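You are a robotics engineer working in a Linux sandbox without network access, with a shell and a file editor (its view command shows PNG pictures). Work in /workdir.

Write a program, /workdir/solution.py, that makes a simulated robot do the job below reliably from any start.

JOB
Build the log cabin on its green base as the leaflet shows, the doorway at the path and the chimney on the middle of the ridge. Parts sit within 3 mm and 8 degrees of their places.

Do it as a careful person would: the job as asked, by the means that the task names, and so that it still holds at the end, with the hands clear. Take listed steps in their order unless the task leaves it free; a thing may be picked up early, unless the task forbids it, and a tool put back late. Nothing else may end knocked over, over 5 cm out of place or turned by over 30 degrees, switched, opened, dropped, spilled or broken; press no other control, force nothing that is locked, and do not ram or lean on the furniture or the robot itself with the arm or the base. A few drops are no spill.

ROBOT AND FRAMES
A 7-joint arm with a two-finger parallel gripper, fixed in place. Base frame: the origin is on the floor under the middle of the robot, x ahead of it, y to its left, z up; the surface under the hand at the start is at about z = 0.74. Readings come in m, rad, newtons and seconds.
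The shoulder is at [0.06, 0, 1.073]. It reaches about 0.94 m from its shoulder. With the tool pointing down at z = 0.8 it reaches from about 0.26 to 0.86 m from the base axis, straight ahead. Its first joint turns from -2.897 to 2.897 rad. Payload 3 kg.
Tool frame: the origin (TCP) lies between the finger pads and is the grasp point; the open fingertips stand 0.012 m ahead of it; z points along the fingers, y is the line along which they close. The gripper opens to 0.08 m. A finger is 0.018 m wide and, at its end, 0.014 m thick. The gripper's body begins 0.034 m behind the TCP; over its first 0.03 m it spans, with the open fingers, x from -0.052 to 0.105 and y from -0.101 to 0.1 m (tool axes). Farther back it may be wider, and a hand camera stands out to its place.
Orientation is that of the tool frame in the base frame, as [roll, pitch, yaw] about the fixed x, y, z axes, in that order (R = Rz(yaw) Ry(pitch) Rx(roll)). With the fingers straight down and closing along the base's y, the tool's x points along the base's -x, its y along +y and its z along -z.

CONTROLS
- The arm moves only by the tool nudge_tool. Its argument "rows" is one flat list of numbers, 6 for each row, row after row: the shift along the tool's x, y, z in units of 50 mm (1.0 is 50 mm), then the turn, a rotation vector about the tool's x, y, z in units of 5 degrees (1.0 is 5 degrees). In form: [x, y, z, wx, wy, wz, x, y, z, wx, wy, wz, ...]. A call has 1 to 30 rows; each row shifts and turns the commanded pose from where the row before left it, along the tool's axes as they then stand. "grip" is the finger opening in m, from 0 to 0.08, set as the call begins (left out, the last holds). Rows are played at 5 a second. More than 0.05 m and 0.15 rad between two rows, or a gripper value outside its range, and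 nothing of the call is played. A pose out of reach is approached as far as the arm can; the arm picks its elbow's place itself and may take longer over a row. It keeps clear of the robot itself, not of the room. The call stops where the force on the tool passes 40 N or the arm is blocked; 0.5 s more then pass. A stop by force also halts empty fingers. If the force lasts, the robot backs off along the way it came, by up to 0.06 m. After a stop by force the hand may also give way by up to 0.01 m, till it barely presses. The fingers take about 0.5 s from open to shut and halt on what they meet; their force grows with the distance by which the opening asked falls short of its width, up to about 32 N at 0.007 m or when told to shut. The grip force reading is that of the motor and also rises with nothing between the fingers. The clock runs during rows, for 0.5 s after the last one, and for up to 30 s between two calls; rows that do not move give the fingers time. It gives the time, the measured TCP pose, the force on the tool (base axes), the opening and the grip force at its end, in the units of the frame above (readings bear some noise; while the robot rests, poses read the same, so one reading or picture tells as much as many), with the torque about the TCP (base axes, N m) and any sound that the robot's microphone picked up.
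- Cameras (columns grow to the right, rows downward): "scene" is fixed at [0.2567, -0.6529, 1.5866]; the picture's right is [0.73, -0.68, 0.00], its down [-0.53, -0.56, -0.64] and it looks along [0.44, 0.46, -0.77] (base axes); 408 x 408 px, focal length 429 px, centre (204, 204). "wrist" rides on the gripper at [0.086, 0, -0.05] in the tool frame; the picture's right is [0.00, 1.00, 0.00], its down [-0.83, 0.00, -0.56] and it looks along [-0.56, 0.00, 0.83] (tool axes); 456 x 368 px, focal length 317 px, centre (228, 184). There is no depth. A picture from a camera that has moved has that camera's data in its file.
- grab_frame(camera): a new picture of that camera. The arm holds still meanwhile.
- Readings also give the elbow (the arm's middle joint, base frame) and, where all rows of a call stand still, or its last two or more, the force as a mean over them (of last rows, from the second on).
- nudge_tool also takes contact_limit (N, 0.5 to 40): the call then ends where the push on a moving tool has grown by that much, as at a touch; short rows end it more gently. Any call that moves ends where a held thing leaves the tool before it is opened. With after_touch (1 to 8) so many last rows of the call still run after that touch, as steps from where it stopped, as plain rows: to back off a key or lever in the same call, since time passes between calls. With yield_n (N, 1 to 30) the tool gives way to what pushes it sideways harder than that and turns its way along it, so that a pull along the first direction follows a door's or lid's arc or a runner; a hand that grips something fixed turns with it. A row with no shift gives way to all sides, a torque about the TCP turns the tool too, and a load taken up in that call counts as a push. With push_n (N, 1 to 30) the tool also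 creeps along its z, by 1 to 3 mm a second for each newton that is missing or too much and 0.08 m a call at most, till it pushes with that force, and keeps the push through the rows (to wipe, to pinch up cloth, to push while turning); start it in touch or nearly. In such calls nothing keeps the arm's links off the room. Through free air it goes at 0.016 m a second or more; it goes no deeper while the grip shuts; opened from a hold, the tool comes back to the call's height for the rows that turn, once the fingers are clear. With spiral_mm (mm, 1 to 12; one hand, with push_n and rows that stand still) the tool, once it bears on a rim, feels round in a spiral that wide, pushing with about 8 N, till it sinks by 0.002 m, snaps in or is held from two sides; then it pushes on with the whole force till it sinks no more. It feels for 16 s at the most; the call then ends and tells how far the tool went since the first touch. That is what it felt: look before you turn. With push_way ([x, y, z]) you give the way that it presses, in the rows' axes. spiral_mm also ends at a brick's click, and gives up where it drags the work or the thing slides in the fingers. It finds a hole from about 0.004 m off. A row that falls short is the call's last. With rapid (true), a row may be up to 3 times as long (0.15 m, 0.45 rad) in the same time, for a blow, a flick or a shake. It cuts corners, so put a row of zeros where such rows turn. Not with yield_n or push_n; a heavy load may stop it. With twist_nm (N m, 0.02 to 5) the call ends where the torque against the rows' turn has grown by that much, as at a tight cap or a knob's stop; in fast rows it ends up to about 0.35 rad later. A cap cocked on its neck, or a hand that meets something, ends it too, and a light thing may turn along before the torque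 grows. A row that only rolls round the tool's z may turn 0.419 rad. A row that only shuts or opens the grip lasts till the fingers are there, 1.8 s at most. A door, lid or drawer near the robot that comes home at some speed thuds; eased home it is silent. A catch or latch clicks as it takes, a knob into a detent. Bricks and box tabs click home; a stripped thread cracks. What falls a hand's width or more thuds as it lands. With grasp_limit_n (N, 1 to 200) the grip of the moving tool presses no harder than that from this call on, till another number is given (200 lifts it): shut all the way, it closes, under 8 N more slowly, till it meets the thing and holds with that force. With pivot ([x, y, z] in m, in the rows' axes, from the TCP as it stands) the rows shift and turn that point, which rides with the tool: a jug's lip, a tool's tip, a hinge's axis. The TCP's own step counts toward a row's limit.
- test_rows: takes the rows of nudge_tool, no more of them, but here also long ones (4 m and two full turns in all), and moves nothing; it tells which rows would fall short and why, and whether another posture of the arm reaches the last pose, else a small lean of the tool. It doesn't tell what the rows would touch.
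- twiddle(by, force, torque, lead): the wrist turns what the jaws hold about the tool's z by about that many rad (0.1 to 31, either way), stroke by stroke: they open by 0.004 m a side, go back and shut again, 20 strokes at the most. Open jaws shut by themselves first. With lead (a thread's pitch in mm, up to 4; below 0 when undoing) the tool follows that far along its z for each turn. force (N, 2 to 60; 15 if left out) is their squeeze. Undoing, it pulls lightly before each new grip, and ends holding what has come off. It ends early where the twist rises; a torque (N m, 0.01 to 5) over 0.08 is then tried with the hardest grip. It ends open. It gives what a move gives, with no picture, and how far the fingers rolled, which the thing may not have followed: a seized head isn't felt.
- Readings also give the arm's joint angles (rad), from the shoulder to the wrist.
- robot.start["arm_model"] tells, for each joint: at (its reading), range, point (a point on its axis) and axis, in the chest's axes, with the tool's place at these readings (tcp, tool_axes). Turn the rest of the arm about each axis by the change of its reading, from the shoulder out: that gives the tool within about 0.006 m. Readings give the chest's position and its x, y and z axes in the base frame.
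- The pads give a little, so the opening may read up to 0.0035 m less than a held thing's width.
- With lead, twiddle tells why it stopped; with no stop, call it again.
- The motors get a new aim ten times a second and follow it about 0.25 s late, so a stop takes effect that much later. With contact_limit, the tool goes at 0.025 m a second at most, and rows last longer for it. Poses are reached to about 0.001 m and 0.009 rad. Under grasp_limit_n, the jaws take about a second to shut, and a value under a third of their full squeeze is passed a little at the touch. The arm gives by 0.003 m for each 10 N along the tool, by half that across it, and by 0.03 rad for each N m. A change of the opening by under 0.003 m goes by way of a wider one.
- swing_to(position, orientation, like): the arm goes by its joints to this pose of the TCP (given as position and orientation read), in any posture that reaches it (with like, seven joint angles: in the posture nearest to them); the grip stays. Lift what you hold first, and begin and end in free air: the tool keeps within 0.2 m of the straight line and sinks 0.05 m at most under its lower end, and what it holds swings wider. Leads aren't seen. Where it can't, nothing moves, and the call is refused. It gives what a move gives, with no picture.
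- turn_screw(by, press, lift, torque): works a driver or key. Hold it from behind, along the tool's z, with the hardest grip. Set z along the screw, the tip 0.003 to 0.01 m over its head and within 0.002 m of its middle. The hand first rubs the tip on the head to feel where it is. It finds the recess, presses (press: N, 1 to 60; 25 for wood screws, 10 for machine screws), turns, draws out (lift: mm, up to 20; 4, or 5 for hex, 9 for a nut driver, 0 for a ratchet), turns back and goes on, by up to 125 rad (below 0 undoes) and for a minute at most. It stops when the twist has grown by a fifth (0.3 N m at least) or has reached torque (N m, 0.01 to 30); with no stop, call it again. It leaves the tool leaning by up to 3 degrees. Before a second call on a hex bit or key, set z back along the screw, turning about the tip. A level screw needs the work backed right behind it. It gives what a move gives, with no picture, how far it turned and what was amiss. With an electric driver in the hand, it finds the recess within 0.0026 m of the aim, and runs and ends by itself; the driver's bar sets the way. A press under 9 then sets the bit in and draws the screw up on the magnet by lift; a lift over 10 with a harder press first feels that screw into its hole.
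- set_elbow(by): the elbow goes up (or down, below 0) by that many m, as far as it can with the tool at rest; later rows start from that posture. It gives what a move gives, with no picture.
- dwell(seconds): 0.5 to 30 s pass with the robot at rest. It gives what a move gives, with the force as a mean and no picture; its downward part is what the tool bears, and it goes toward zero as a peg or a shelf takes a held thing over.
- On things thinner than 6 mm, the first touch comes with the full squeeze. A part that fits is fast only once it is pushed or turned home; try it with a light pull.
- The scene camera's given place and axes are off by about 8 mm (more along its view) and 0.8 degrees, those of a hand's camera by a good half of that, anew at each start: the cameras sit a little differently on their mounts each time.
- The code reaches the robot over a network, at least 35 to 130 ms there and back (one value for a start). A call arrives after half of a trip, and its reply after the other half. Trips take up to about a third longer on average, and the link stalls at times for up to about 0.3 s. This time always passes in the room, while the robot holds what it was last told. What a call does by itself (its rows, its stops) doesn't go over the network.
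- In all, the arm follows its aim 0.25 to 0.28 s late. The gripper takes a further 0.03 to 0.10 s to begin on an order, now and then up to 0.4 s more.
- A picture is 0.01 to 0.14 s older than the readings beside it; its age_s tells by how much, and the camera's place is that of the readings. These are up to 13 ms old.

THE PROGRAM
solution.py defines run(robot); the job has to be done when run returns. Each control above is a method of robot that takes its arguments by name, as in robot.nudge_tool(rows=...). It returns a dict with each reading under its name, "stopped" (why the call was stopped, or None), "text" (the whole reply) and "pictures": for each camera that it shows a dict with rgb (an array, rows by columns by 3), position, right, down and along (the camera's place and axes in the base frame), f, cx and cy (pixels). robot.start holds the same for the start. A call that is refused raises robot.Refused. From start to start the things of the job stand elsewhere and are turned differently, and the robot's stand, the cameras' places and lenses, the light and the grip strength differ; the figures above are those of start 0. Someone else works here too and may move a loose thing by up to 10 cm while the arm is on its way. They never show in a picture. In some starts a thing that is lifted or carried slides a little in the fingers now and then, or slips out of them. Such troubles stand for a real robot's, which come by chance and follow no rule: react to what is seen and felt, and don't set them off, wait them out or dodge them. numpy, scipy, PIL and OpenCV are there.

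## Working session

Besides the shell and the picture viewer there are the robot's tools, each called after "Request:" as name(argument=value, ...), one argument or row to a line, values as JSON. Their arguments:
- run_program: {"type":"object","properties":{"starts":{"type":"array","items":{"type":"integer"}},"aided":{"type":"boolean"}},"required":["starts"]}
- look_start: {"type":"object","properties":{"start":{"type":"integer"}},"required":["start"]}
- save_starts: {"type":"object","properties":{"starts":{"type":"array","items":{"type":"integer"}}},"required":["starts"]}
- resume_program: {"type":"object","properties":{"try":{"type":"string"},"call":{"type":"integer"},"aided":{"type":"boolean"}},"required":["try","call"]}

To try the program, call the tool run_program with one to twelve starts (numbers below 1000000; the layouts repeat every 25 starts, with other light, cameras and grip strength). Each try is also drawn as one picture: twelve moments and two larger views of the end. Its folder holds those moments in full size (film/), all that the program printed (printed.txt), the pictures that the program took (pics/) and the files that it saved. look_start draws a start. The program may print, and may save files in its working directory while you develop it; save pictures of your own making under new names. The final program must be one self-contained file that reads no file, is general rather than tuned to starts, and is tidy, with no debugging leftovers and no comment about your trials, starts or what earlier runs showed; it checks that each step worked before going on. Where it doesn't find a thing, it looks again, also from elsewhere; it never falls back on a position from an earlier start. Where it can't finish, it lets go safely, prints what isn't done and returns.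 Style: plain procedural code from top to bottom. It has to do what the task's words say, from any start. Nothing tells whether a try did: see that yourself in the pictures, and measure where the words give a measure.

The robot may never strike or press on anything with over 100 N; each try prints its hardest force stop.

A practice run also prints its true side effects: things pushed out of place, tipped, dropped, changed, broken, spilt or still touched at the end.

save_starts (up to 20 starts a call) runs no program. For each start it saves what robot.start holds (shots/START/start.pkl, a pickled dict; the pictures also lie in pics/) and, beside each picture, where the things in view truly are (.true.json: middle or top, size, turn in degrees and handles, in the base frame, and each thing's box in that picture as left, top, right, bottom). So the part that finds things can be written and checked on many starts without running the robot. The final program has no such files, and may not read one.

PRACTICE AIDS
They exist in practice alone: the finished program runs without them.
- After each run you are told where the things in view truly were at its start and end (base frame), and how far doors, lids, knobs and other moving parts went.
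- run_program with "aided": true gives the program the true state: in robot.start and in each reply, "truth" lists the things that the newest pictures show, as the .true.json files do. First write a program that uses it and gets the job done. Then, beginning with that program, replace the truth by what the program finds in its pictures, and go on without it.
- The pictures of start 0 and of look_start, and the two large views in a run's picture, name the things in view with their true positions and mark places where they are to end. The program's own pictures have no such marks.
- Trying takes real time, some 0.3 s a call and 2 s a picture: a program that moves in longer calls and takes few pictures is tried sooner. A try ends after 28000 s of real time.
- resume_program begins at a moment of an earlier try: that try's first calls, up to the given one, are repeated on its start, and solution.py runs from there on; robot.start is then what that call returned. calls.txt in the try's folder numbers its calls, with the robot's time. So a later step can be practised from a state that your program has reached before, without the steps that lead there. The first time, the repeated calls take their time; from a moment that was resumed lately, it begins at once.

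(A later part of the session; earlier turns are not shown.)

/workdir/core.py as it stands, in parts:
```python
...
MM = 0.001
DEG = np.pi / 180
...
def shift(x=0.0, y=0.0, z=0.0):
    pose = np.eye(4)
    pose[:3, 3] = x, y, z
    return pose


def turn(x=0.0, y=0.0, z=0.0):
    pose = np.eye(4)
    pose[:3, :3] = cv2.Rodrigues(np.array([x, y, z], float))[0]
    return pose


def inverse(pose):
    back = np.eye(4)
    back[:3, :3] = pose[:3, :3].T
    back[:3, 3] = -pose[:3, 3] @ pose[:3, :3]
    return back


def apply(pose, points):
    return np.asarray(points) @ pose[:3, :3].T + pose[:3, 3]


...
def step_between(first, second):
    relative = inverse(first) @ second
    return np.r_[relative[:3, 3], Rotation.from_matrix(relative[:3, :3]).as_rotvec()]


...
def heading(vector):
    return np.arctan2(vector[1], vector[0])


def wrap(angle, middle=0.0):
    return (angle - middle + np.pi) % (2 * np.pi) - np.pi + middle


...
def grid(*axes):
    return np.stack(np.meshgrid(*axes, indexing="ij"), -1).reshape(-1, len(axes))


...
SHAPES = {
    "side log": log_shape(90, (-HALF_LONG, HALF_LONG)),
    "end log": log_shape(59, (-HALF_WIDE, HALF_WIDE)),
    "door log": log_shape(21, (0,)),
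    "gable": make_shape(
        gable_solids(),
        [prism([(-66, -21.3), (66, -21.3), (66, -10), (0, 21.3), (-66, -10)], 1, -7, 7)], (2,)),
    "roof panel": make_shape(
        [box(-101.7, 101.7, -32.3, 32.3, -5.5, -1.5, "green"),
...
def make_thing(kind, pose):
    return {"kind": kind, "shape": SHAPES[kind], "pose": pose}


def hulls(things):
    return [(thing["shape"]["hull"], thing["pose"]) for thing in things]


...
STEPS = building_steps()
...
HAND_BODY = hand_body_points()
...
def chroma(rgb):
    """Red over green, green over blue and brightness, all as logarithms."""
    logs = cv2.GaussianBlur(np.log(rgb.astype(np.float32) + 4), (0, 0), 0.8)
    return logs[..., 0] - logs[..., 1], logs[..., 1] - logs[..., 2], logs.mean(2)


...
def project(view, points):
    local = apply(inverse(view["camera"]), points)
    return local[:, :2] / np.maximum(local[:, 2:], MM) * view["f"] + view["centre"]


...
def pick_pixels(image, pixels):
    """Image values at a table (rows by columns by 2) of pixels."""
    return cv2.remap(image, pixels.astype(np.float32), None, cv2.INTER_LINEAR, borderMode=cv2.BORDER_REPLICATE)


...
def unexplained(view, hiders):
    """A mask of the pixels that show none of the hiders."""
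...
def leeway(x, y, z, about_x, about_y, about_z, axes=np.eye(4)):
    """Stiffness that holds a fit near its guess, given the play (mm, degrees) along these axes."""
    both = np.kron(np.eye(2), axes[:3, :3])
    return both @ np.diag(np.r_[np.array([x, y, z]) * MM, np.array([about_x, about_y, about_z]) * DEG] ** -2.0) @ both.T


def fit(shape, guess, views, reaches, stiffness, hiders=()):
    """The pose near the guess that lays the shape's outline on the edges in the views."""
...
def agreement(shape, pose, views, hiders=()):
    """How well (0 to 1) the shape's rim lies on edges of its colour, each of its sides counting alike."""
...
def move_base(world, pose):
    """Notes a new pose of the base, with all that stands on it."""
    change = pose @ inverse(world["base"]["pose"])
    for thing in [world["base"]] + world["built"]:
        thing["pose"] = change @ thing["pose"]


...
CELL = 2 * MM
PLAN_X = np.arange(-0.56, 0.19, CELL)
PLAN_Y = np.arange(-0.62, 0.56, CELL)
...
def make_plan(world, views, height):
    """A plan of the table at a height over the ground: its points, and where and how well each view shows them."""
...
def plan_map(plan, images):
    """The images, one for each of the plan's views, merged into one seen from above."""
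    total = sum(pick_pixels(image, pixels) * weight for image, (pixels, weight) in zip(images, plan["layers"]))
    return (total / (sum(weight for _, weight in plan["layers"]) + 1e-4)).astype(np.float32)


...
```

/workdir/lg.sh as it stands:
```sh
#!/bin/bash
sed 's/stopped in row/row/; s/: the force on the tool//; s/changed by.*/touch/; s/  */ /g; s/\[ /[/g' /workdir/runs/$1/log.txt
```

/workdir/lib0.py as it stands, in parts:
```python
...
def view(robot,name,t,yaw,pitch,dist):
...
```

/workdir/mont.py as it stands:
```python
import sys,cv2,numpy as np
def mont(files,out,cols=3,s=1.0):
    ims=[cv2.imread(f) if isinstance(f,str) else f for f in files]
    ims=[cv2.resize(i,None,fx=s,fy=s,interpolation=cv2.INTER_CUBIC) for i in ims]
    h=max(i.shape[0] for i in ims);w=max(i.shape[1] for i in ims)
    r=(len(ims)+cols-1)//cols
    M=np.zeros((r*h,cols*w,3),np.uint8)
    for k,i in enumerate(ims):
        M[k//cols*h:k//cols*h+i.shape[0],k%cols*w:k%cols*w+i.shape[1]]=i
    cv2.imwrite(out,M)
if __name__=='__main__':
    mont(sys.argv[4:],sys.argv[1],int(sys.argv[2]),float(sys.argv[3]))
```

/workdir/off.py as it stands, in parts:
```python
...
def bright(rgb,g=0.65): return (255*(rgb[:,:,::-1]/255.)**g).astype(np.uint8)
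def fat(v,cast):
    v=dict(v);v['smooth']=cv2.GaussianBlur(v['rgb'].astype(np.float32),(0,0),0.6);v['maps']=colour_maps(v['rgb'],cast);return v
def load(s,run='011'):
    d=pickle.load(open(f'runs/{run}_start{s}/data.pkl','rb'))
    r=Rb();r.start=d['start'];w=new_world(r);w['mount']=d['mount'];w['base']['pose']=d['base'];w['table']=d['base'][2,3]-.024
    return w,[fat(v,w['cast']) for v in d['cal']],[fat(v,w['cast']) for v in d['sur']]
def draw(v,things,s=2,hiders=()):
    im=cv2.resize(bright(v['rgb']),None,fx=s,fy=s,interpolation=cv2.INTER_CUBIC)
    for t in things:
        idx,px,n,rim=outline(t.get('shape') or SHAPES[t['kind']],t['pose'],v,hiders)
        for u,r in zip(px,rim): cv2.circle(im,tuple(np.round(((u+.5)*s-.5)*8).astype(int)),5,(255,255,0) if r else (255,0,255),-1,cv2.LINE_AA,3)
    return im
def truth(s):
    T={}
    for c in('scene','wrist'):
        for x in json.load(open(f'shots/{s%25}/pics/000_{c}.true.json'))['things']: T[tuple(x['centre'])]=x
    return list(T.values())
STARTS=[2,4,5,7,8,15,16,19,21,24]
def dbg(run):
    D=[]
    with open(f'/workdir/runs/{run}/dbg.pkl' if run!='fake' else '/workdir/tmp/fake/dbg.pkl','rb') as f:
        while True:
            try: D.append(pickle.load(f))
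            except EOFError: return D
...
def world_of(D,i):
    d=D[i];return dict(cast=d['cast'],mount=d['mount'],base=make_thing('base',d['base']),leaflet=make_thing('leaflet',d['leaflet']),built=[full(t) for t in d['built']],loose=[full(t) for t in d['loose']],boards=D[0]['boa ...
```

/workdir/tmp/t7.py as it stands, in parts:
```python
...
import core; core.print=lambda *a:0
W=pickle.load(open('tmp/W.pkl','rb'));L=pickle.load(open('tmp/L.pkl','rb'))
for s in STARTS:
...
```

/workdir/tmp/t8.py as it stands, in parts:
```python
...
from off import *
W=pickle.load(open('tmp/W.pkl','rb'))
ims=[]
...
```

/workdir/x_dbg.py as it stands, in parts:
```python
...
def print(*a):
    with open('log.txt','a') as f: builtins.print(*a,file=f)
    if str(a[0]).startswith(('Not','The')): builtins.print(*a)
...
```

View /workdir/tmp/a.png

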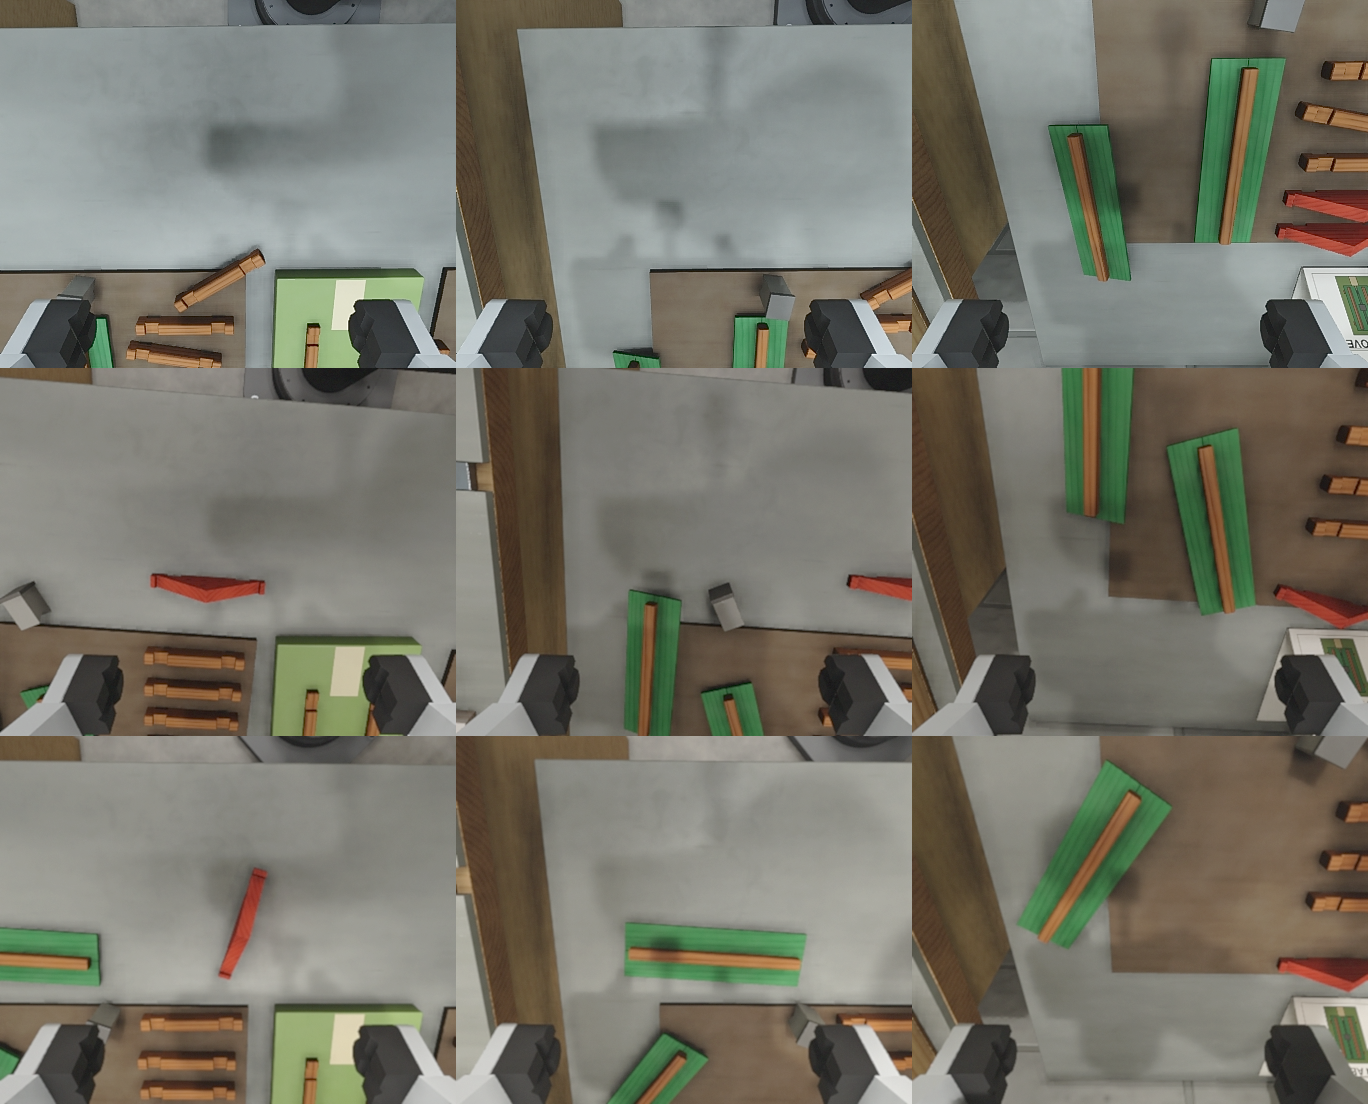

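```bash
cd /workdir && cat > tmp/t12.py <<'E'
import sys;sys.path.insert(0,'.')
from off import *
W=pickle.load(open('tmp/W.pkl','rb'));L=pickle.load(open('tmp/L.pkl','rb'))
def edge(world,views):
    plan=make_plan(world,views,0)
    grey=plan_map(plan,[v['maps']['grey'] for v in views])
    lines=grid(np.arange(-0.61,-0.5,MM),np.arange(-0.12,0.12,0.003))
    rows=np.nonzero((PLAN_X>-0.52)&(PLAN_X<-0.05))[0]
    cells=np.dstack(np.broadcast_arrays((lines[:,:1]+lines[:,1:]*PLAN_X[rows]-PLAN_Y[0])/CELL,rows))
    sc=(pick_pixels(grey,cells+(1.5,0))-pick_pixels(grey,cells-(1.5,0))).mean(1)
    y,sl=lines[np.argmax(sc)]
    return world['leaflet']['pose']@shift(y=y)@turn(z=sl),y,sl,sc.max()
ims=[]
for s in STARTS:
    w,C,S=load(s);w['leaflet'],w['boards']=W[s]
    E,y,sl,sc=edge(w,S);B=inverse(E)
    print(s,round(y/MM),round(sl/DEG,1),round(sc,2),'base',apply(B,w['base']['pose'][:3,3])[:2]/MM,'robot',B[:2,3]/MM,[ (apply(B@p['pose'],[(-.09,0,0),(.09,0,0)])[:,:2]/MM).round().astype(int).tolist() for p in L[s] if p['kind']=='roof panel'])
    if s in (4,7,19,2,21,24):
        v=S[5];im=bright(v['rgb']).copy()
        for z,c in((0,(0,0,255)),(.1145,(255,0,0)),(.06,(0,255,0))):
            for p in project(v,apply(E,grid(np.arange(-.7,.1,.01),(0,),(z,)))): cv2.circle(im,tuple(int(round(a)) for a in p),1,c,-1)
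        ims.append(im[:,:228])
mont(ims,'tmp/a.png',6,1)
E
python3 tmp/t12.py
```

```text
2 -579 0.0 0.97 base [-160.53  582.13] robot [-802.33  566.66] [[[-517, 322], [-422, 474]], [[-163, 47], [-22, 159]]]
4 -583 0.0 0.96 base [-166.86  582.44] robot [-802.06  666.35] [[[-247, 258], [-67, 258]], [[-186, 100], [-6, 116]]]
5 -601 0.0 0.96 base [-167.18  576.51] robot [-806.35  617.4 ] [[[-252, 258], [-72, 258]], [[-53, 60], [-215, 137]]]
7 -567 -1.2 0.95 base [-178.22  577.83] robot [-800.94  665.78] [[[-226, 206], [-55, 262]], [[-342, 106], [-162, 105]]]
8 -579 1.4 0.98 base [-152.96  573.89] robot [-792.59  666.38] [[[-238, 258], [-58, 258]], [[-234, 35], [-127, 179]]]
15 -589 2.4 0.98 base [-207.36  595.  ] robot [-759.39  617.12] [[[-43, 124], [-222, 145]], [[-205, 257], [-25, 257]]]
16 -581 0.0 0.94 base [-145.15  585.22] robot [-851.95  568.47] [[[-249, 258], [-69, 258]], [[-102, 77], [-275, 124]]]
19 -571 0.3 0.95 base [-171.27  579.08] robot [-902.44  663.9 ] [[[-107, 51], [-258, 148]], [[-386, 94], [-377, 274]]]
21 -595 1.7 0.96 base [-131.45  579.76] robot [-830.49  565.67] [[[-227, 257], [-47, 257]], [[13, 88], [-166, 105]]]
24 -546 2.2 1.0 base [-135.32  581.11] robot [-870.85  617.69] [[[-217, 257], [-37, 257]], [[-163, 59], [-26, 175]]]
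```

View /workdir/tmp/a.png

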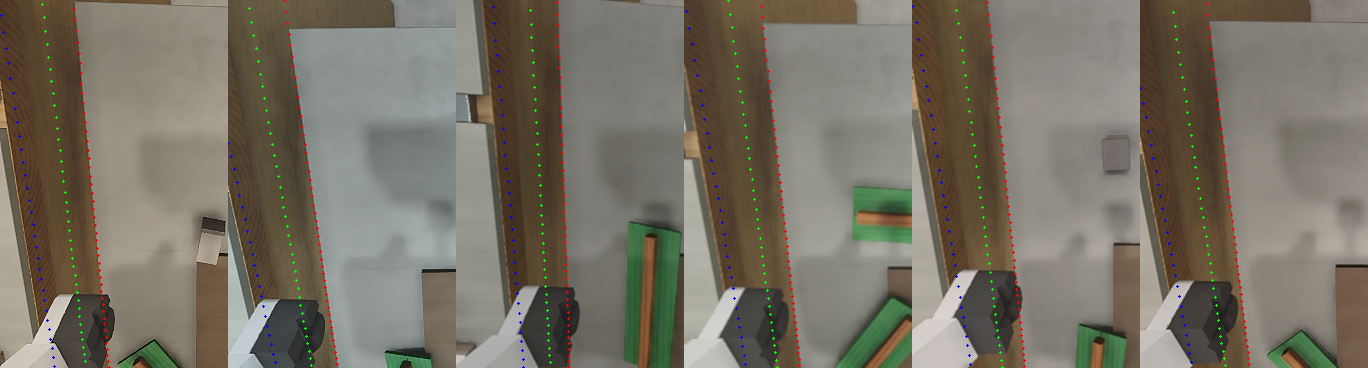

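```bash
cd /workdir && ./lg.sh 015_start0 | grep -v ready | cut -c1-130 | awk '/^gable/{f=1} f' | grep -v ' hold ' | head -64; ./lg.sh 015_start0 | grep -B1 placed | grep -v '^--' | cut -c1-60 | head -28 | paste - -; ls runs/015_start0; cat runs/015_start0/printed.txt | head -20
```

```text
gable t 479.4 from [737.81 -229. 771.05] grasp [0. 0. 9.] 0 0.034 True
 89 hover [-0.14 0.03 0.34 -0.02 0.2 0.09] [0.96 0.96 0.96 0.03]
 90 down [0.05 0.01 0.06 -0.1 0.08 -0.01] [0.92] 0.855 [-0.58 0.06 1.35 -0.29 -0.05 0.2 ] 1.0
 width 0.0143 32.3 [-0.1, -0.5, -0.2]
 seat [-0.78 0.4 2.32 -0.09 -0.06 0.04] [-0.3, -0.1, 0.8] [-0.07, 0.0, 0.01] row 7 touch
 seat [0.21 -0.45 2.13 0.09 0.17 0.09] [0.6, 0.9, 1.3] [-0.06, 0.0, -0.01] row 7 touch
 seat [0.63 0.33 2.12 -0.21 -0.18 0.09] [0.0, -1.0, 0.4] [-0.07, 0.01, 0.0] row 8 touch
 seat [-0.87 -0.2 2.12 -0.09 -0.06 -0.19] [0.2, 0.2, 0.6] [-0.05, 0.02, 0.0] row 10 touch
 seat [0.5 0.37 6.12 0.09 0.05 -0.08] [0.2, -0.3, -0.6] [-0.02, 0.0, 0.0] row 6 touch
 seat [-0.36 -1.46 2.23 0.09 0.17 -0.08] [-0.2, 1.2, 0.9] [0.0, 0.0, -0.04] row 9 touch
 seat [0.49 1.12 2.42 -0.21 -0.06 0.04] [0.0, 0.2, 1.9] [-0.04, 0.04, 0.01] row 9 touch
 seat [-1.53 -2.39 6.83 0.21 0.17 0.04] [-0.7, 0.6, 0.7] [-0.05, 0.0, -0.03] row 6 touch
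 seat [1.06 -0.62 6.22 0.09 -0.12 0.04] [0.4, 0.5, 1.3] [0.1, -0.01, -0.01] row 4 touch
 seat [-1.36 1.55 2.13 -0.32 0.23 -0.08] [-0.4, -1.2, 0.5] [0.0, 0.0, -0.01] row 9 touch
 102 placed [-0.23 1.3 1.22 -0.17 0. -0.1 ] [0.89]
 103 base [0.15 -0.25 -0. 0. 0. 0.01] 0 0.001
gable t 566.8 from [842.93 -333.94 766.9 ] grasp [-22.39 0. 0.58] 20 0.034 True
 104 hover [-0.97 0.18 0.36 0.1 0.32 0.13] [0.75 0.75 0.69 0.11]
 105 down [0.21 0.04 -0.07 -0.02 0.02 -0.1 ] [0.76] 0.795 [0.28 -0.88 0.17 -0.23 0.17 -0.24] 1.0
 width 0.0138 32.1 [0.0, -0.4, -0.4]
 seat [0.46 -0.09 6.36 -0.09 0.23 0.06] [-0.3, 0.6, 1.0] [-0.04, 0.02, 0.0] row 4 touch
 seat [0.05 0.33 6.27 0.3 -0.06 0.15] [-0.1, 0.2, 0.1] [0.0, -0.01, -0.01] row 4 touch
 seat [1.86 -0.01 6.07 -0.09 -0.06 -0.11] [-0.5, 0.3, 1.3] [-0.01, 0.01, -0.02] row 4 touch
 seat [-2.78 1.04 1.67 -0.09 -0.06 -0.11] [-0.6, -0.6, 1.9] [-0.06, -0.03, 0.01] row 10 touch
 111 placed [-2.28 0.89 1.43 -0.07 0.42 -0.26] [0.92]
 112 base [0.51 -0.45 -0. 0. -0. 0.03] 0 0.001
roof panel t 608.4 from [646.86 -476.07 760.5 ] grasp [-26. 0. 12.5] 0 0.033 True
 113 hover [0.36 0.22 0.43 -0.49 -0.13 0.02] [0.92 0.92 0.92 0.03]
 114 down [-0.98 -0.09 0.01 0.1 -0.31 0.02] [0.81] 0.711 [0.15 -2. 0.07 -0.01 0.2 0.14] 1.0
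 width 0.0124 32.5 [0.4, -0.8, 0.3]
 seat [-0.1 -0.34 5.01 0.17 -0.03 0.02] [-0.1, -0.7, 0.5] [0.01, -0.02, -0.01] row 6 touch
 seat [-0.32 0.16 4.91 0.11 -0.01 -0.23] [-0.6, 0.8, 1.6] [0.07, 0.03, -0.04] row 6 touch
 seat [1.38 1.49 4.84 0.4 -0.12 -0.04] [-1.0, 0.9, 0.7] [0.04, 0.02, -0.07] row 6 touch
 seat [-0.15 0.88 4.94 0. 0.03 -0.08] [-0.2, 0.3, 0.9] [0.06, -0.05, 0.02] row 5 touch
 seat [0.6 0.47 4.66 0.29 -0.11 0.17] [0.0, 0.7, 0.9] [0.04, 0.02, -0.03] row 7 touch
 seat [0.03 -0.47 4.65 0.17 -0.12 -0.04] [-0.8, 1.0, 1.0] [0.04, -0.02, 0.0] row 7 touch
 seat [1.29 0.73 4.78 0.11 -0.09 -0.09] [-0.5, 0.0, 0.4] [0.06, -0.02, 0.01] row 6 touch
 seat [-0.98 -1.03 4.73 0.11 -0.03 0.02] [0.1, 1.3, 0.6] [0.05, -0.03, 0.0] row 6 touch
 seat [1.15 -1.32 4.82 -0.11 -0.11 0.17] [0.0, 0.7, 0.4] [0.06, 0.03, 0.0] row 6 touch
 seat [-1.11 1.32 4.76 0.23 -0.15 0.01] [0.6, 0.1, 1.0] [0.04, -0.01, -0.05] row 7 touch
 126 placed [-0.63 0.47 0.42 -0.01 -0.16 0.46] [0.03]
 127 base [0.09 -0.15 0. 0. 0. 0.03] 0 0.033
roof panel t 716.0 from [601.28 -372.95 760.76] grasp [-26. 0. 12.5] 0 0.033 True
 128 hover [0.74 0.13 -0.17 -0.1 0.13 -0.06] [0.92 0.92 0.92 0.07]
 129 down [-0.25 -0.07 -0.02 -0.49 -0.09 0.12] [0.65] 0.372 [0.07 0.3 1.38 -0.27 0.16 0.23] 1.0
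 width 0.0124 32.1 [1.4, 0.1, 0.3]
 seat [0.43 0.88 3.13 0. 0.09 0.2 ] [0.4, 0.1, 0.6] [-0.03, 0.0, -0.01] row 7 touch
 seat [0.64 0.88 2.93 0. 0.05 0.23] [0.6, -0.2, -0.2] [-0.02, 0.0, -0.01] row 7 touch
 seat [1.11 1.03 2.11 0. 0.12 0.25] [-0.1, -0.4, 0.7] [0.0, -0.02, -0.05] row 9 touch
 seat [-1.5 -0.29 2.47 -0.17 -0.21 -0.09] [0.1, 0.1, 1.7] [0.07, 0.03, 0.04] row 8 touch
 seat [1.2 2.08 2.13 0. -0.01 -0.2 ] [-0.3, -1.1, 1.5] [-0.01, -0.03, 0.0] row 8 touch
 seat [0.19 -0.85 2.88 0.12 0.01 0.05] [-0.3, 0.2, -0.1] [-0.05, -0.03, 0.0] row 9 touch
 seat [1.6 2.45 2.69 0.12 0.01 0.05] [-0.7, -0.5, 1.0] [0.01, -0.02, 0.0] row 8 touch
 seat [0.27 -0.45 2.92 0. 0.05 -0.1 ] [0.4, -0.7, 0.3] [0.01, -0.05, -0.02] row 7 touch
 seat [-0.29 -0.89 2.6 0. -0.15 0.01] [-0.1, 0.2, 0.3] [0.01, 0.06, 0.0] row 9 touch
 seat [-0.97 2.1 2.59 0. -0.15 0.01] [0.9, -0.9, 0.6] [0.04, -0.01, 0.0] row 8 touch
 141 placed [-0.99 -0.65 2.65 -0.05 -0.23 -0.2 ] [0.88]
 142 base [0.21 -0.36 -0. 0. -0. 0.05] 0 0.098
chimney t 819.6 from [490. -470.44 762.76] grasp [0. 0. 18.] 0 0.047 True
 143 hover [-0.36 0.69 -1.56 0.16 0.23 -0.52] [0.91 0.91 0.51]
 144 down [0.1 -0.08 0.19 -0.29 0.31 0.2 ] [0.87] 0.882 [0.57 0.53 -0.41 0.12 -0.27 0.33] 1.0
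 width 0.0261 31.8 [0.0, 1.2, -0.3]
 seat [-0.16 -0.16 1.93 0.25 -0.21 -0.08] [0.0, -0.1, 0.9] [-0.03, 0.0, -0.01] row 8 touch
 seat [0.54 -0.26 1.73 -0.15 0.09 -0.08] [-0.6, 0.0, 0.1] [-0.04, 0.01, 0.0] row 10 touch
 seat [0.07 0.28 -0.41 -0.06 0.09 0.01] [-0.7, -0.1, 0.9] [-	 5 placed [0.07 -0.85 1.47 0.08 0.25 -0.28] [0.75]
 seat [0.77 0.77 0.44 -0.13 -0.21 0.13] [-0.1, -0.2, 0.7] [-	 11 placed [0.36 0.48 0.35 -0.18 0.48 0.66] [0.75]
 seat [0.46 -0.21 0.69 -0.02 0.18 0.1 ] [-0.1, -0.4, 0.5] [-	 17 placed [0.58 -0.01 0.34 -0.25 0.37 0.16] [0.69]
 seat [0. 0.6 0.39 0.21 0.08 0.13] [0.0, 0.1, 0.0] [0.0, 0.0	 23 placed [-0.53 0.49 0.98 0.17 0.12 0.07] [0.87]
 seat [-0.89 -0.56 0.65 0.03 0.13 -0.1 ] [0.3, -0.3, 0.9] [-	 29 placed [-0.87 -0.46 1.03 0.18 0.05 -0.06] [0.83]
 seat [-0.3 0.17 -0.31 0.45 0.09 0.25] [-0.6, 0.3, 0.9] [0.0	 35 placed [0.07 0.15 0.36 0.02 -0.04 0.03] [0.7]
 seat [0.85 -0.04 0.29 -0.11 0.09 0.13] [-1.9, 0.5, 0.8] [0.	 41 placed [1.27 -0.3 0.44 0.04 0.11 0.75] [0.7]
 seat [0.2 -0.32 0.72 -0.09 0.12 -0.08] [0.0, -0.3, 0.9] [-0	 48 placed [0.04 -0.28 1.23 0.35 0.15 0. ] [0.7]
 seat [0.6 -0.32 1.13 -0.21 -0.01 -0.1 ] [-0.1, 0.5, 1.1] [0	 54 placed [0.94 -0.41 0.3 0.41 -0.26 -0.07] [0.76]
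 seat [-0.66 -0.28 0.96 -0.38 0.06 0.01] [0.3, -0.6, 0.5] [0	 61 placed [-0.87 -0.23 0.85 0.29 0.01 0.11] [0.79]
 seat [1.08 0.21 1.08 -0.09 0.32 -0.08] [-0.1, 1.3, 0.5] [-0	 69 placed [-1.72 -0.17 1.22 -0.32 0.56 -0.05] [0.71]
 seat [0.79 0.28 1.51 -0.03 0.25 0.09] [0.1, -1.0, 0.7] [-0.	 75 placed [0.43 -0.11 1.05 -0.6 0.09 0.19] [0.68]
 seat [0.89 -0.02 1.1 -0.2 0.07 -0.21] [0.0, 0.1, 0.7] [-0.0	 81 placed [0.45 0. 1.01 0.3 -0.14 -0.09] [0.69]
 seat [-0.05 0.19 1.1 -0.09 0.12 0.1 ] [0.1, 0.8, 1.4] [-0.0	 87 placed [-0.79 0.61 1.11 -0.07 -0.16 0.19] [0.65]
calls.txt
dbg.pkl
film
film.png
log.txt
pics
printed.txt
solution.py
```

```bash
cd /workdir && python3 - <<'E'
from off import *
seen=set()
for s in range(25):
    for x in truth(s):
        if x['name'] not in seen and x.get('tilt',0)<1: seen.add(x['name']);print(x)
D=dbg('015_start0');print([(i,d['tag']) for i,d in enumerate(D)][-14:])
ims=[]
for i in (112,142,len(D)-2,len(D)-1):
    w=world_of(D,i);v=fat(D[i]['view'],D[i]['cast'])
    b=w['base']['pose'];th=[make_thing(k,shift(z=.0012)@b@p) for k,p in STEPS[14:16]+(STEPS[17:18] if i>120 else [])]
    im=draw(v,th,3);c=project(v,apply(b,[(0,0,.07)]))[0]*3;x,y=int(max(c[0]-430,0)),int(max(c[1]-290,0))
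    ims.append(im[y:y+520,x:x+860])
mont(ims,'tmp/a.png',2,1)
E
```

```text
{'name': 'cabin base', 'centre': [0.694, -0.036, 0.757], 'size': [0.17, 0.27, 0.034], 'yaw': -92.0, 'tilt': 0, 'foot_top_z': [0.74, 0.774], 'box': [333, 198, 456, 317]}
{'name': 'side wall log', 'centre': [0.648, 0.264, 0.759], 'size': [0.18, 0.014, 0.019], 'yaw': -91.0, 'tilt': 0, 'foot_top_z': [0.749, 0.768]}
{'name': 'end wall log', 'centre': [0.5, -0.203, 0.75], 'size': [0.118, 0.014, 0.019], 'yaw': 102.0, 'tilt': 0, 'foot_top_z': [0.74, 0.759], 'box': [278, 154, 368, 182]}
{'name': 'door log', 'centre': [0.619, 0.124, 0.759], 'size': [0.042, 0.014, 0.019], 'yaw': 0.0, 'tilt': 0, 'foot_top_z': [0.749, 0.768]}
{'name': 'cabin gable', 'centre': [0.737, -0.229, 0.77], 'size': [0.132, 0.014, 0.043], 'yaw': -90.0, 'tilt': 0, 'foot_top_z': [0.749, 0.792], 'box': [248, 277, 323, 303]}
{'name': 'roof panel', 'centre': [0.601, -0.373, 0.76], 'size': [0.204, 0.065, 0.023], 'yaw': 174.0, 'tilt': 0, 'foot_top_z': [0.749, 0.772], 'box': [179, 167, 230, 275]}
[(138, 'hold'), (139, 'hold'), (140, 'hold'), (141, 'placed'), (142, 'base'), (143, 'hover'), (144, 'down'), (145, 'hold'), (146, 'hold'), (147, 'hold'), (148, 'placed'), (149, 'base'), (150, 'end'), (151, 'end')]
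```

View /workdir/tmp/a.png

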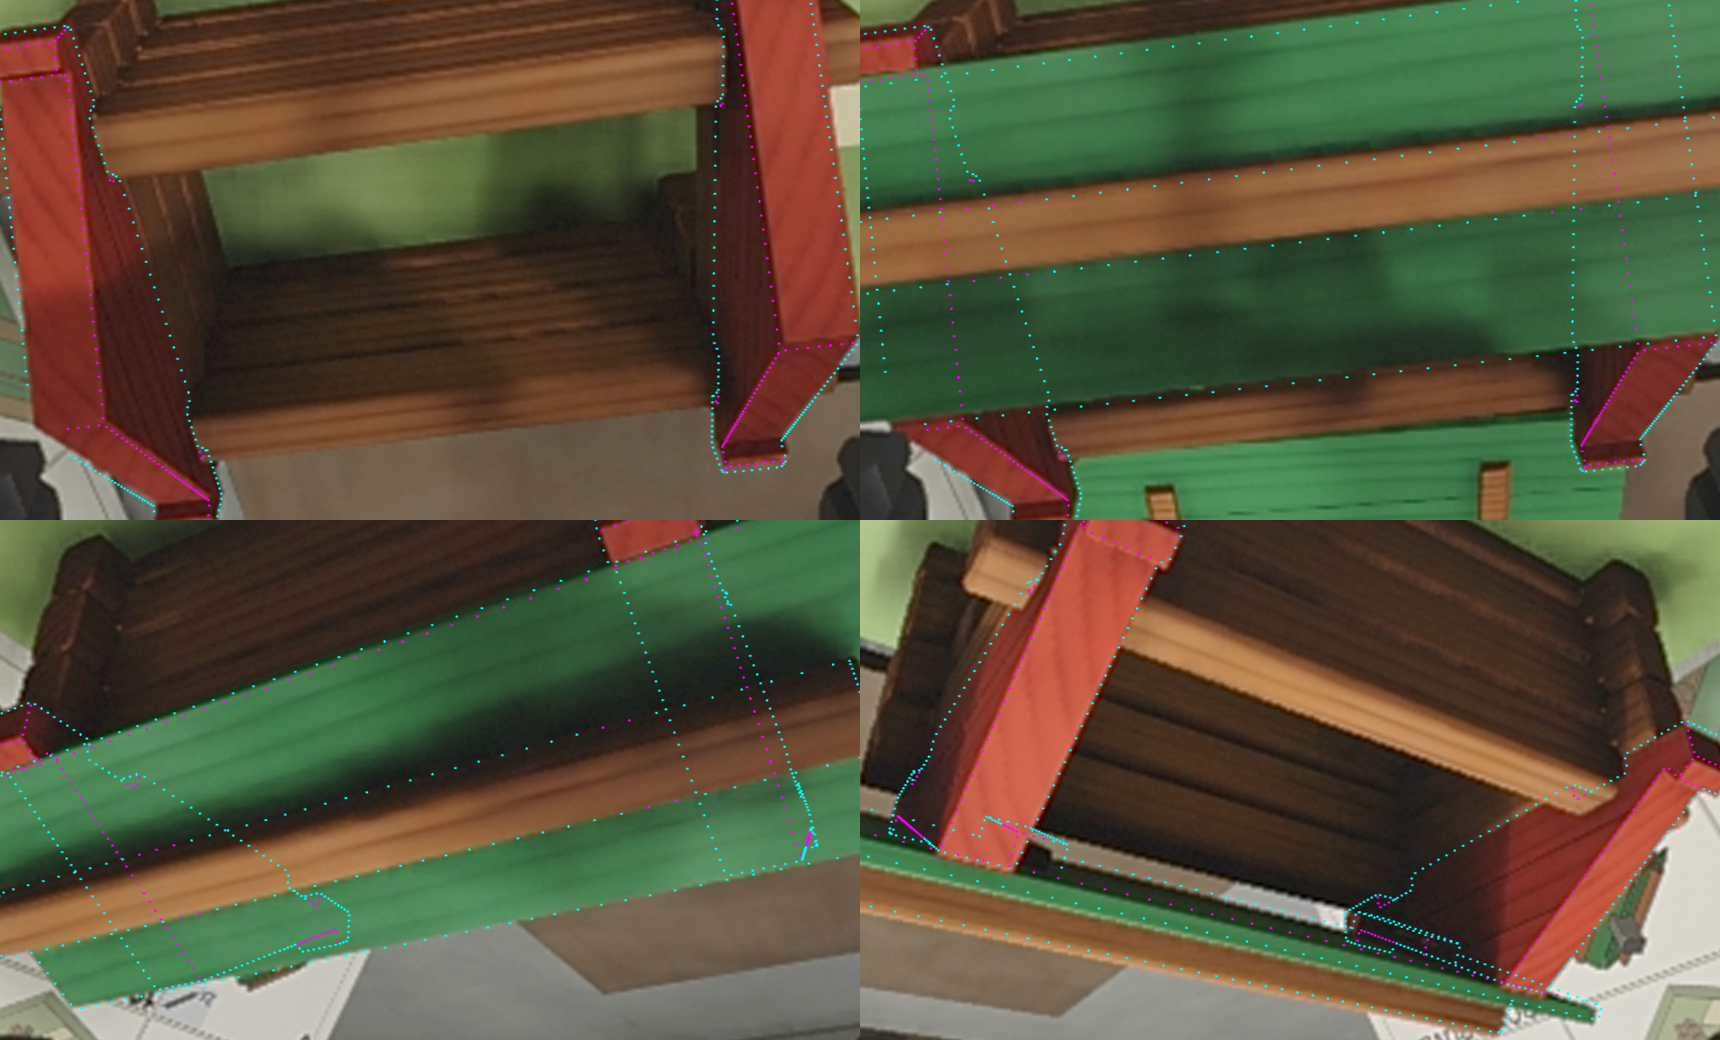

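```bash
cd /workdir && python3 - <<'E'
from off import *
D=dbg('015_start0')
V={i:fat(D[i]['view'],D[i]['cast']) for i in (102,103,111,112,126,127,141,142,149,150,151)}
w=world_of(D,151);b=w['base']['pose'];B=inverse(b)
lw=leeway(20,20,20,10,10,10)
roof=fit(SHAPES['roof panel'],shift(z=.002)@b@STEPS[17][1],[V[i] for i in (141,142,149,150,151)],(8,5,3,2,2),lw)
print('roof',step_between(b@STEPS[17][1],roof)/U,(B@roof)[:3,3]/MM,[round(agreement(SHAPES['roof panel'],roof,[V[i]]),2) for i in (141,142,149,150,151)])
for vs in ((141,142),(149,150,151)):
    r2=fit(SHAPES['roof panel'],roof,[V[i] for i in vs],(8,5,3,2,2),lw);print(vs,step_between(b@STEPS[17][1],r2)/U)
for k in (14,15):
  for vs,h in (((111,112),[]),((126,127),[]),((149,150,151),[(SHAPES['roof panel']['hull'],roof)])):
    g=fit(SHAPES['gable'],shift(z=.001)@b@STEPS[k][1],[V[i] for i in vs],(8,5,3,2,2),leeway(20,20,20,1,1,10),h)
    print(k,vs,step_between(b@STEPS[k][1],g)/U,round(agreement(SHAPES['gable'],g,[V[i] for i in vs],h),2))
for i in (89,104):
    print(D[i]['part']['pose'][:3,3]/MM)
# close look at the lip
ims=[]
for i,k in ((90,None),(102,None),(151,15)):
    v=fat(D[i]['view'],D[i]['cast']);p=D[i]['part']['pose'] if k is None else fit(SHAPES['gable'],b@STEPS[k][1],[v],(8,5,3,2),leeway(20,20,2,1,1,10),[(SHAPES['roof panel']['hull'],roof)])
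    c=project(v,apply(p,[(.06,0,-.012),(-.06,0,-.012)]));c=c[np.argmin(c[:,1])]*6
    im=draw(v,[make_thing('gable',p)],6);x,y=int(max(c[0]-250,0)),int(max(c[1]-250,0));ims.append(im[y:y+500,x:x+500])
mont(ims,'tmp/a.png',3,1)
E
```

```text
roof [-0.87 -0.62  2.67 -0.39 -0.16 -0.15] [ -0.87 -34.17  89.02] [np.float64(0.86), np.float64(0.84), np.float64(0.85), np.float64(0.64), np.float64(0.45)]
(141, 142) [-0.97 -0.67  2.83 -0.13 -0.25 -0.17]
(149, 150, 151) [-0.69 -0.54  2.62 -0.34  0.01 -0.07]
14 (111, 112) [-1.01  0.72  1.06 -0.15 -0.06  0.07] 0.77
14 (126, 127) [-3.26 -0.17  1.49 -0.31 -0.03  0.13] 0.79
14 (149, 150, 151) [-1.09  0.02  1.59  0.02 -0.07 -0.27] 0.68
15 (111, 112) [-1.85  0.81  1.03 -0.02  0.15 -0.29] 0.81
15 (126, 127) [-3.39 -0.33  1.65 -0.04  0.11  0.1 ] 0.8
15 (149, 150, 151) [-0.78  0.2   1.4   0.39 -0.07 -0.21] 0.71
[ 737.78 -229.14  771.39]
[ 841.99 -333.76  767.33]
```

```bash
cd /workdir && cat > tmp/t13.py <<'E'
import sys;sys.path.insert(0,'.')
from off import *
def misfit(world, view):
    lawn = SHAPES["base"]["hull"][:1], world["base"]["pose"]
    rest = SHAPES["base"]["solids"][1:], world["base"]["pose"]
    free = unexplained(view, view["fingers"] + hulls([world["leaflet"]] + world["loose"]))
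    covered = (unexplained(view, [lawn]) == 1) | (unexplained(view, [rest] + hulls(world["built"])) == 0)
    on, off = (cv2.erode(mask.astype(np.uint8) & free, np.ones((13, 13))) for mask in (~covered, covered))
    green = view["maps"]["lawn"] > 0.5
    red,yel,light=chroma(view['rgb'])
    bare=(red-world['cast'][0]>-0.04)&(light>3)
    return (on & bare).sum(),(off & green).sum(),on.sum()
rng=np.random.default_rng(0)
for r in ('015_start0','015_start7'):
    D=dbg(r)
    for i,d in enumerate(D):
        if d['tag']=='hold' and D[i-1]['tag']=='hold' and D[i-2]['tag']=='down':
            w=world_of(D,i);v=fat(d['view'],d['cast']);p=d['part'];b=w['base']['pose']
            if np.linalg.norm((p['pose']-b)[:2,3])>.1: continue
            v['fingers']=v['fingers']+[(SHAPES[p['kind']]['hull'],p['pose'])]
            f=lambda m:(m[0]+m[1])/(m[2]+m[1]+1000)
            m=misfit(w,v);out=[]
            for dist in (.015,.04):
                o=[]
                for a in np.arange(8)*np.pi/4:
                    move_base(w,shift(dist*np.cos(a),dist*np.sin(a))@b);o.append(f(misfit(w,v)))
                out+=[min(o),np.median(o)]
            print(r[-1],i,p['kind'][:5],[int(x) for x in m],round(f(m),3),np.array(out))
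E
python3 tmp/t13.py
```

```text
0 3 door  [0, 0, 55806] 0.0 [0.06 0.35 0.22 0.61]
0 10 door  [0, 43, 57348] 0.001 [0.09 0.32 0.25 0.57]
0 16 end l [0, 1, 71270] 0.0 [0.1  0.22 0.11 0.58]
0 22 side  [0, 2, 44767] 0.0 [0.16 0.34 0.17 0.63]
0 28 side  [0, 5, 43350] 0.0 [0.16 0.31 0.15 0.59]
0 34 door  [35, 24, 43451] 0.001 [0.14 0.33 0.41 0.64]
0 40 door  [21, 26, 45026] 0.001 [0.16 0.3  0.4  0.63]
0 46 end l [24, 0, 49221] 0.0 [0.22 0.28 0.24 0.77]
0 53 side  [0, 8, 30197] 0.0 [0.2  0.39 0.19 0.67]
0 59 side  [0, 0, 30674] 0.0 [0.21 0.35 0.19 0.61]
0 66 end l [12, 0, 46385] 0.0 [0.18 0.26 0.42 0.71]
0 74 end l [0, 240, 35322] 0.007 [0.23 0.32 0.3  0.77]
0 80 side  [72, 4, 18415] 0.004 [0.35 0.48 0.37 0.84]
0 86 side  [0, 71, 12847] 0.005 [0.38 0.59 0.47 0.78]
0 92 gable [0, 0, 23823] 0.0 [0.24 0.36 0.38 0.79]
0 107 gable [0, 107, 19617] 0.005 [0.24 0.32 0.5  0.6 ]
0 116 roof  [0, 43, 5041] 0.007 [0.01 0.14 0.01 0.6 ]
0 131 roof  [1, 0, 10828] 0.0 [0.   0.45 0.   0.84]
0 146 chimn [0, 1214, 7015] 0.132 [0.16 0.22 0.25 0.36]
7 3 door  [1225, 109, 57133] 0.023 [0.1  0.36 0.24 0.61]
7 12 door  [1, 212, 59092] 0.004 [0.14 0.35 0.3  0.61]
7 18 end l [0, 0, 72638] 0.0 [0.15 0.24 0.22 0.58]
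7 24 side  [0, 17, 44686] 0.0 [0.17 0.34 0.24 0.66]
7 30 side  [0, 118, 46896] 0.002 [0.18 0.34 0.23 0.59]
7 36 door  [310, 25, 43868] 0.007 [0.17 0.36 0.36 0.62]
7 82 door  [1498, 141, 51217] 0.031 [0.19 0.36 0.44 0.64]
7 97 end l [0, 4, 50630] 0.0 [0.19 0.27 0.32 0.73]
7 103 side  [73, 46, 32462] 0.004 [0.2  0.37 0.25 0.67]
7 109 side  [0, 545, 31996] 0.016 [0.22 0.36 0.26 0.6 ]
7 115 end l [9, 0, 49933] 0.0 [0.14 0.26 0.33 0.71]
7 130 end l [0, 87, 37189] 0.002 [0.22 0.31 0.36 0.74]
7 145 side  [1305, 1096, 18800] 0.115 [0.39 0.51 0.41 0.81]
7 160 side  [0, 1624, 12010] 0.111 [0.51 0.61 0.5  0.75]
7 166 gable [0, 4013, 23191] 0.142 [0.3  0.39 0.47 0.75]
7 178 gable [1032, 18, 7776] 0.119 [0.35 0.45 0.57 0.75]
7 193 roof  [0, 0, 9410] 0.0 [0.01 0.39 0.02 0.66]
```

```bash
cd /workdir && cat > tmp/t14.py <<'E'
exec(open('tmp/t12.py').read().split('ims=[]')[0])
ims=[]
for s in STARTS:
    w,C,S=load(s);w['leaflet'],w['boards']=W[s]
    E,y,sl,sc=edge(w,S);B=inverse(E)
    P=np.array([apply(B,p['pose'][:3,3]) for p in L[s]])/MM
    print(s,P.max(0)[:2],P.min(0)[:2],[ (apply(B@b['pose'],b['shape']['corners'])[:,:2]/MM).max(0).round() for b in w['boards']])
    if s in (4,24):
      for k in (1,2):
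        v=S[k];im=bright(v['rgb']).copy()
        for z,c in((0,(0,0,255)),(.1,(255,0,0))):
            for p in project(v,apply(E,grid(np.arange(-.7,.2,.01),(1.15,),(z,)))): cv2.circle(im,tuple(int(round(a)) for a in p),1,c,-1)
        ims.append(im[:,156:])
mont(ims,'tmp/a.png',4,1)
E
python3 tmp/t14.py
```

```text
2 [-12.76 922.33] [-469.75  103.04] [array([-40., 989.]), array([-46., 461.])]
4 [-29.97 889.66] [-366.02  107.91] [array([-46., 463.]), array([-46., 983.])]
5 [-73.05 919.09] [-388.98   98.42] [array([-50., 463.]), array([-52., 983.])]
7 [ -5.04 923.74] [-385.47  105.46] [array([-45., 464.]), array([-44., 989.])]
8 [-34.98 939.57] [-339.83  107.08] [array([-37., 984.]), array([-36., 463.])]
15 [ 37.03 919.1 ] [-294.76  134.24] [array([ -2., 984.]), array([ -2., 464.])]
16 [-14.13 970.79] [-361.84  100.71] [array([-48., 463.]), array([-46., 983.])]
19 [ -6.29 895.51] [-419.     99.18] [array([-47., 984.]), array([-46., 462.])]
21 [-26.17 905.77] [-343.8    96.59] [array([-24., 984.]), array([-24., 462.])]
24 [-23.68 927.14] [-371.    116.83] [array([ -7., 991.]), array([-14., 463.])]
```

View /workdir/tmp/a.png

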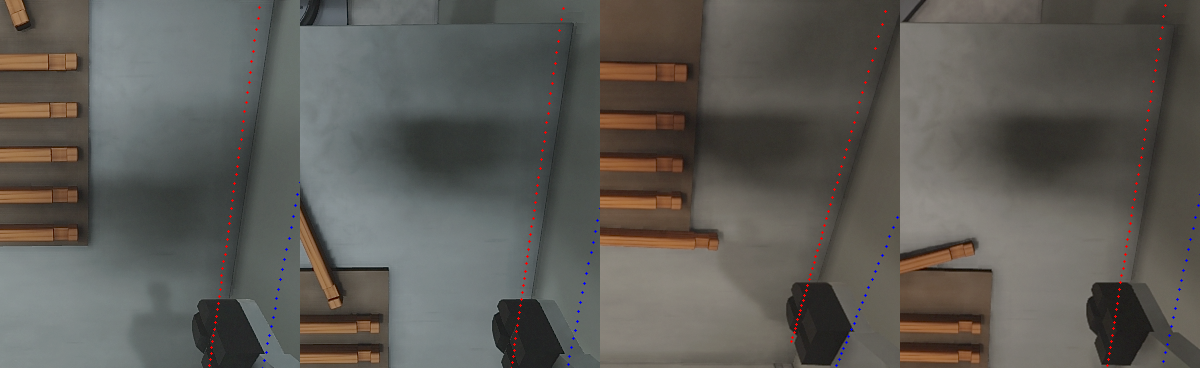

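```bash
cd /workdir && cat > tmp/t15.py <<'E'
exec(open('tmp/t12.py').read().split('ims=[]')[0])
w,C,S=load(7);w['leaflet'],w['boards']=W[7]
E,y,sl,sc=edge(w,S);B=inverse(E)
D=dbg('015_start7')
ims=[]
for i in range(205,len(D)-2):
    t=D[i]['view']['tool'];P=apply(B@t,HAND_BODY)/MM
    m=P[:,2]<135;k=np.argmin(np.where(m,P[:,1],999))
    print(i,D[i]['tag'],(B@t)[:3,3]/MM,(B@t)[:3,2],(B@t)[:3,1],HAND_BODY[k]/MM,P[k])
for v in (D[205]['view'],D[206]['view'],S[5],S[6]):
    im=bright(v['rgb']).copy()
    for (yy,z),c in(((0,0),(0,0,255)),((0,.1145),(255,0,0)),((-.01,.1145),(0,255,0))):
        for p in project(v,apply(E,grid(np.arange(-.7,.2,.005),(yy,),(z,)))): 
            if abs(p).max()<1000: cv2.circle(im,tuple(int(round(a)) for a in p),0,c,-1)
    ims.append(im)
mont(ims,'tmp/a.png',4,1)
for s in STARTS:
    w,C,S=load(s);w['leaflet'],w['boards']=W[s];E=edge(w,S)[0];B=inverse(E)
    for p in L[s]:
        T=B@p['pose']
        if p['kind']=='roof panel' and T[1,3]<.16: print(s,T[:3,3]/MM,'yaw',round(wrap(2*heading(T[:3,0]))/2/DEG),'up',T[:3,2])
E
python3 tmp/t15.py
```

```text
205 hover [-262.08  111.2    86.36] [-0.01  0.27 -0.96] [-0.08  0.96  0.27] [  30. -103.  -60.] [-283.84   -6.13  115.85]
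206 down [-258.48  108.9    79.96] [ 0.01  0.23 -0.97] [-0.03  0.97  0.23] [  30. -103.  -60.] [-285.46   -5.89  114.66]
207 hover [-260.48   90.9   118.96] [ 0.01  0.24 -0.97] [-0.02  0.97  0.24] [  20.  -101.   -39.5] [-278.73  -16.97  132.84]
208 down [-257.98   85.7   109.16] [ 0.02  0.14 -0.99] [-0.02  0.99  0.14] [  20.  -101.   -39.5] [-277.04  -20.1   133.74]
209 hover [-270.28   76.3   113.26] [ 0.01  0.18 -0.98] [0.   0.98 0.18] [ -20.  -101.   -39.5] [-250.92  -30.2   134.33]
210 down [-265.98   75.7   108.56] [ 0.02  0.13 -0.99] [0.   0.99 0.13] [   0.  -101.   -39.5] [-267.14  -29.58  134.57]
211 hover [-270.98   70.8   123.86] [ 0.02  0.2  -0.98] [0.   0.98 0.2 ] [ -20.  -101.   -39.5] [-251.9   -36.12  143.  ]
212 down [-270.38   71.9   110.86] [ 0.03  0.15 -0.99] [0.   0.99 0.15] [ -20.  -101.   -39.5] [-251.59  -34.11  134.75]
213 hover [-274.88   68.2   125.36] [ 0.02  0.21 -0.98] [0.   0.98 0.21] [ -20.  -101.   -39.5] [-255.96  -38.94  143.4 ]
214 down [-270.78   67.3   108.46] [ 0.02  0.13 -0.99] [0.02 0.99 0.13] [ -20.  -101.   -39.5] [-253.4   -38.4   134.68]
215 hover [-270.28   68.2   116.96] [ 0.02  0.15 -0.99] [0.02 0.99 0.15] [ -20.  -101.   -39.5] [-252.91  -37.98  141.14]
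216 down [-269.88   66.6   110.06] [ 0.02  0.15 -0.99] [-0.    0.99  0.15] [  20.  -101.   -39.5] [-290.39  -39.17  133.58]
217 hover [-275.58   68.6   113.36] [ 0.01  0.18 -0.98] [0.01 0.98 0.18] [ -20.  -101.   -39.5] [-256.75  -38.04  134.21]
218 hover [-272.98   67.2   114.06] [ 0.02  0.18 -0.98] [0.01 0.98 0.18] [ -20.  -101.   -39.5] [-254.93  -39.57  134.95]
219 down [-270.18   65.1   110.06] [ 0.03  0.15 -0.99] [0.01 0.99 0.15] [ -20.  -101.   -39.5] [-252.04  -40.83  134.77]
2 [-92.58 103.04  16.76] yaw 39 up [-0.07 -0.05  1.  ]
4 [-95.9  107.91  15.63] yaw 5 up [ 0.02 -0.26  0.97]
5 [-134.31   98.42   17.18] yaw -25 up [ 0.08 -0.04  1.  ]
7 [-251.6   105.46   14.71] yaw -1 up [-0.   -0.29  0.96]
8 [-180.48  107.08   17.02] yaw 54 up [-0.04 -0.07  1.  ]
15 [-132.13  134.24   21.18] yaw -7 up [0.   0.01 1.  ]
16 [-188.15  100.71   16.48] yaw -15 up [ 0.05 -0.05  1.  ]
19 [-182.62   99.18   16.65] yaw -33 up [ 0.07 -0.05  1.  ]
21 [-76.59  96.59  15.  ] yaw -5 up [-0.03 -0.26  0.97]
24 [-94.58 116.83  17.1 ] yaw 40 up [-0.04 -0.08  1.  ]
```

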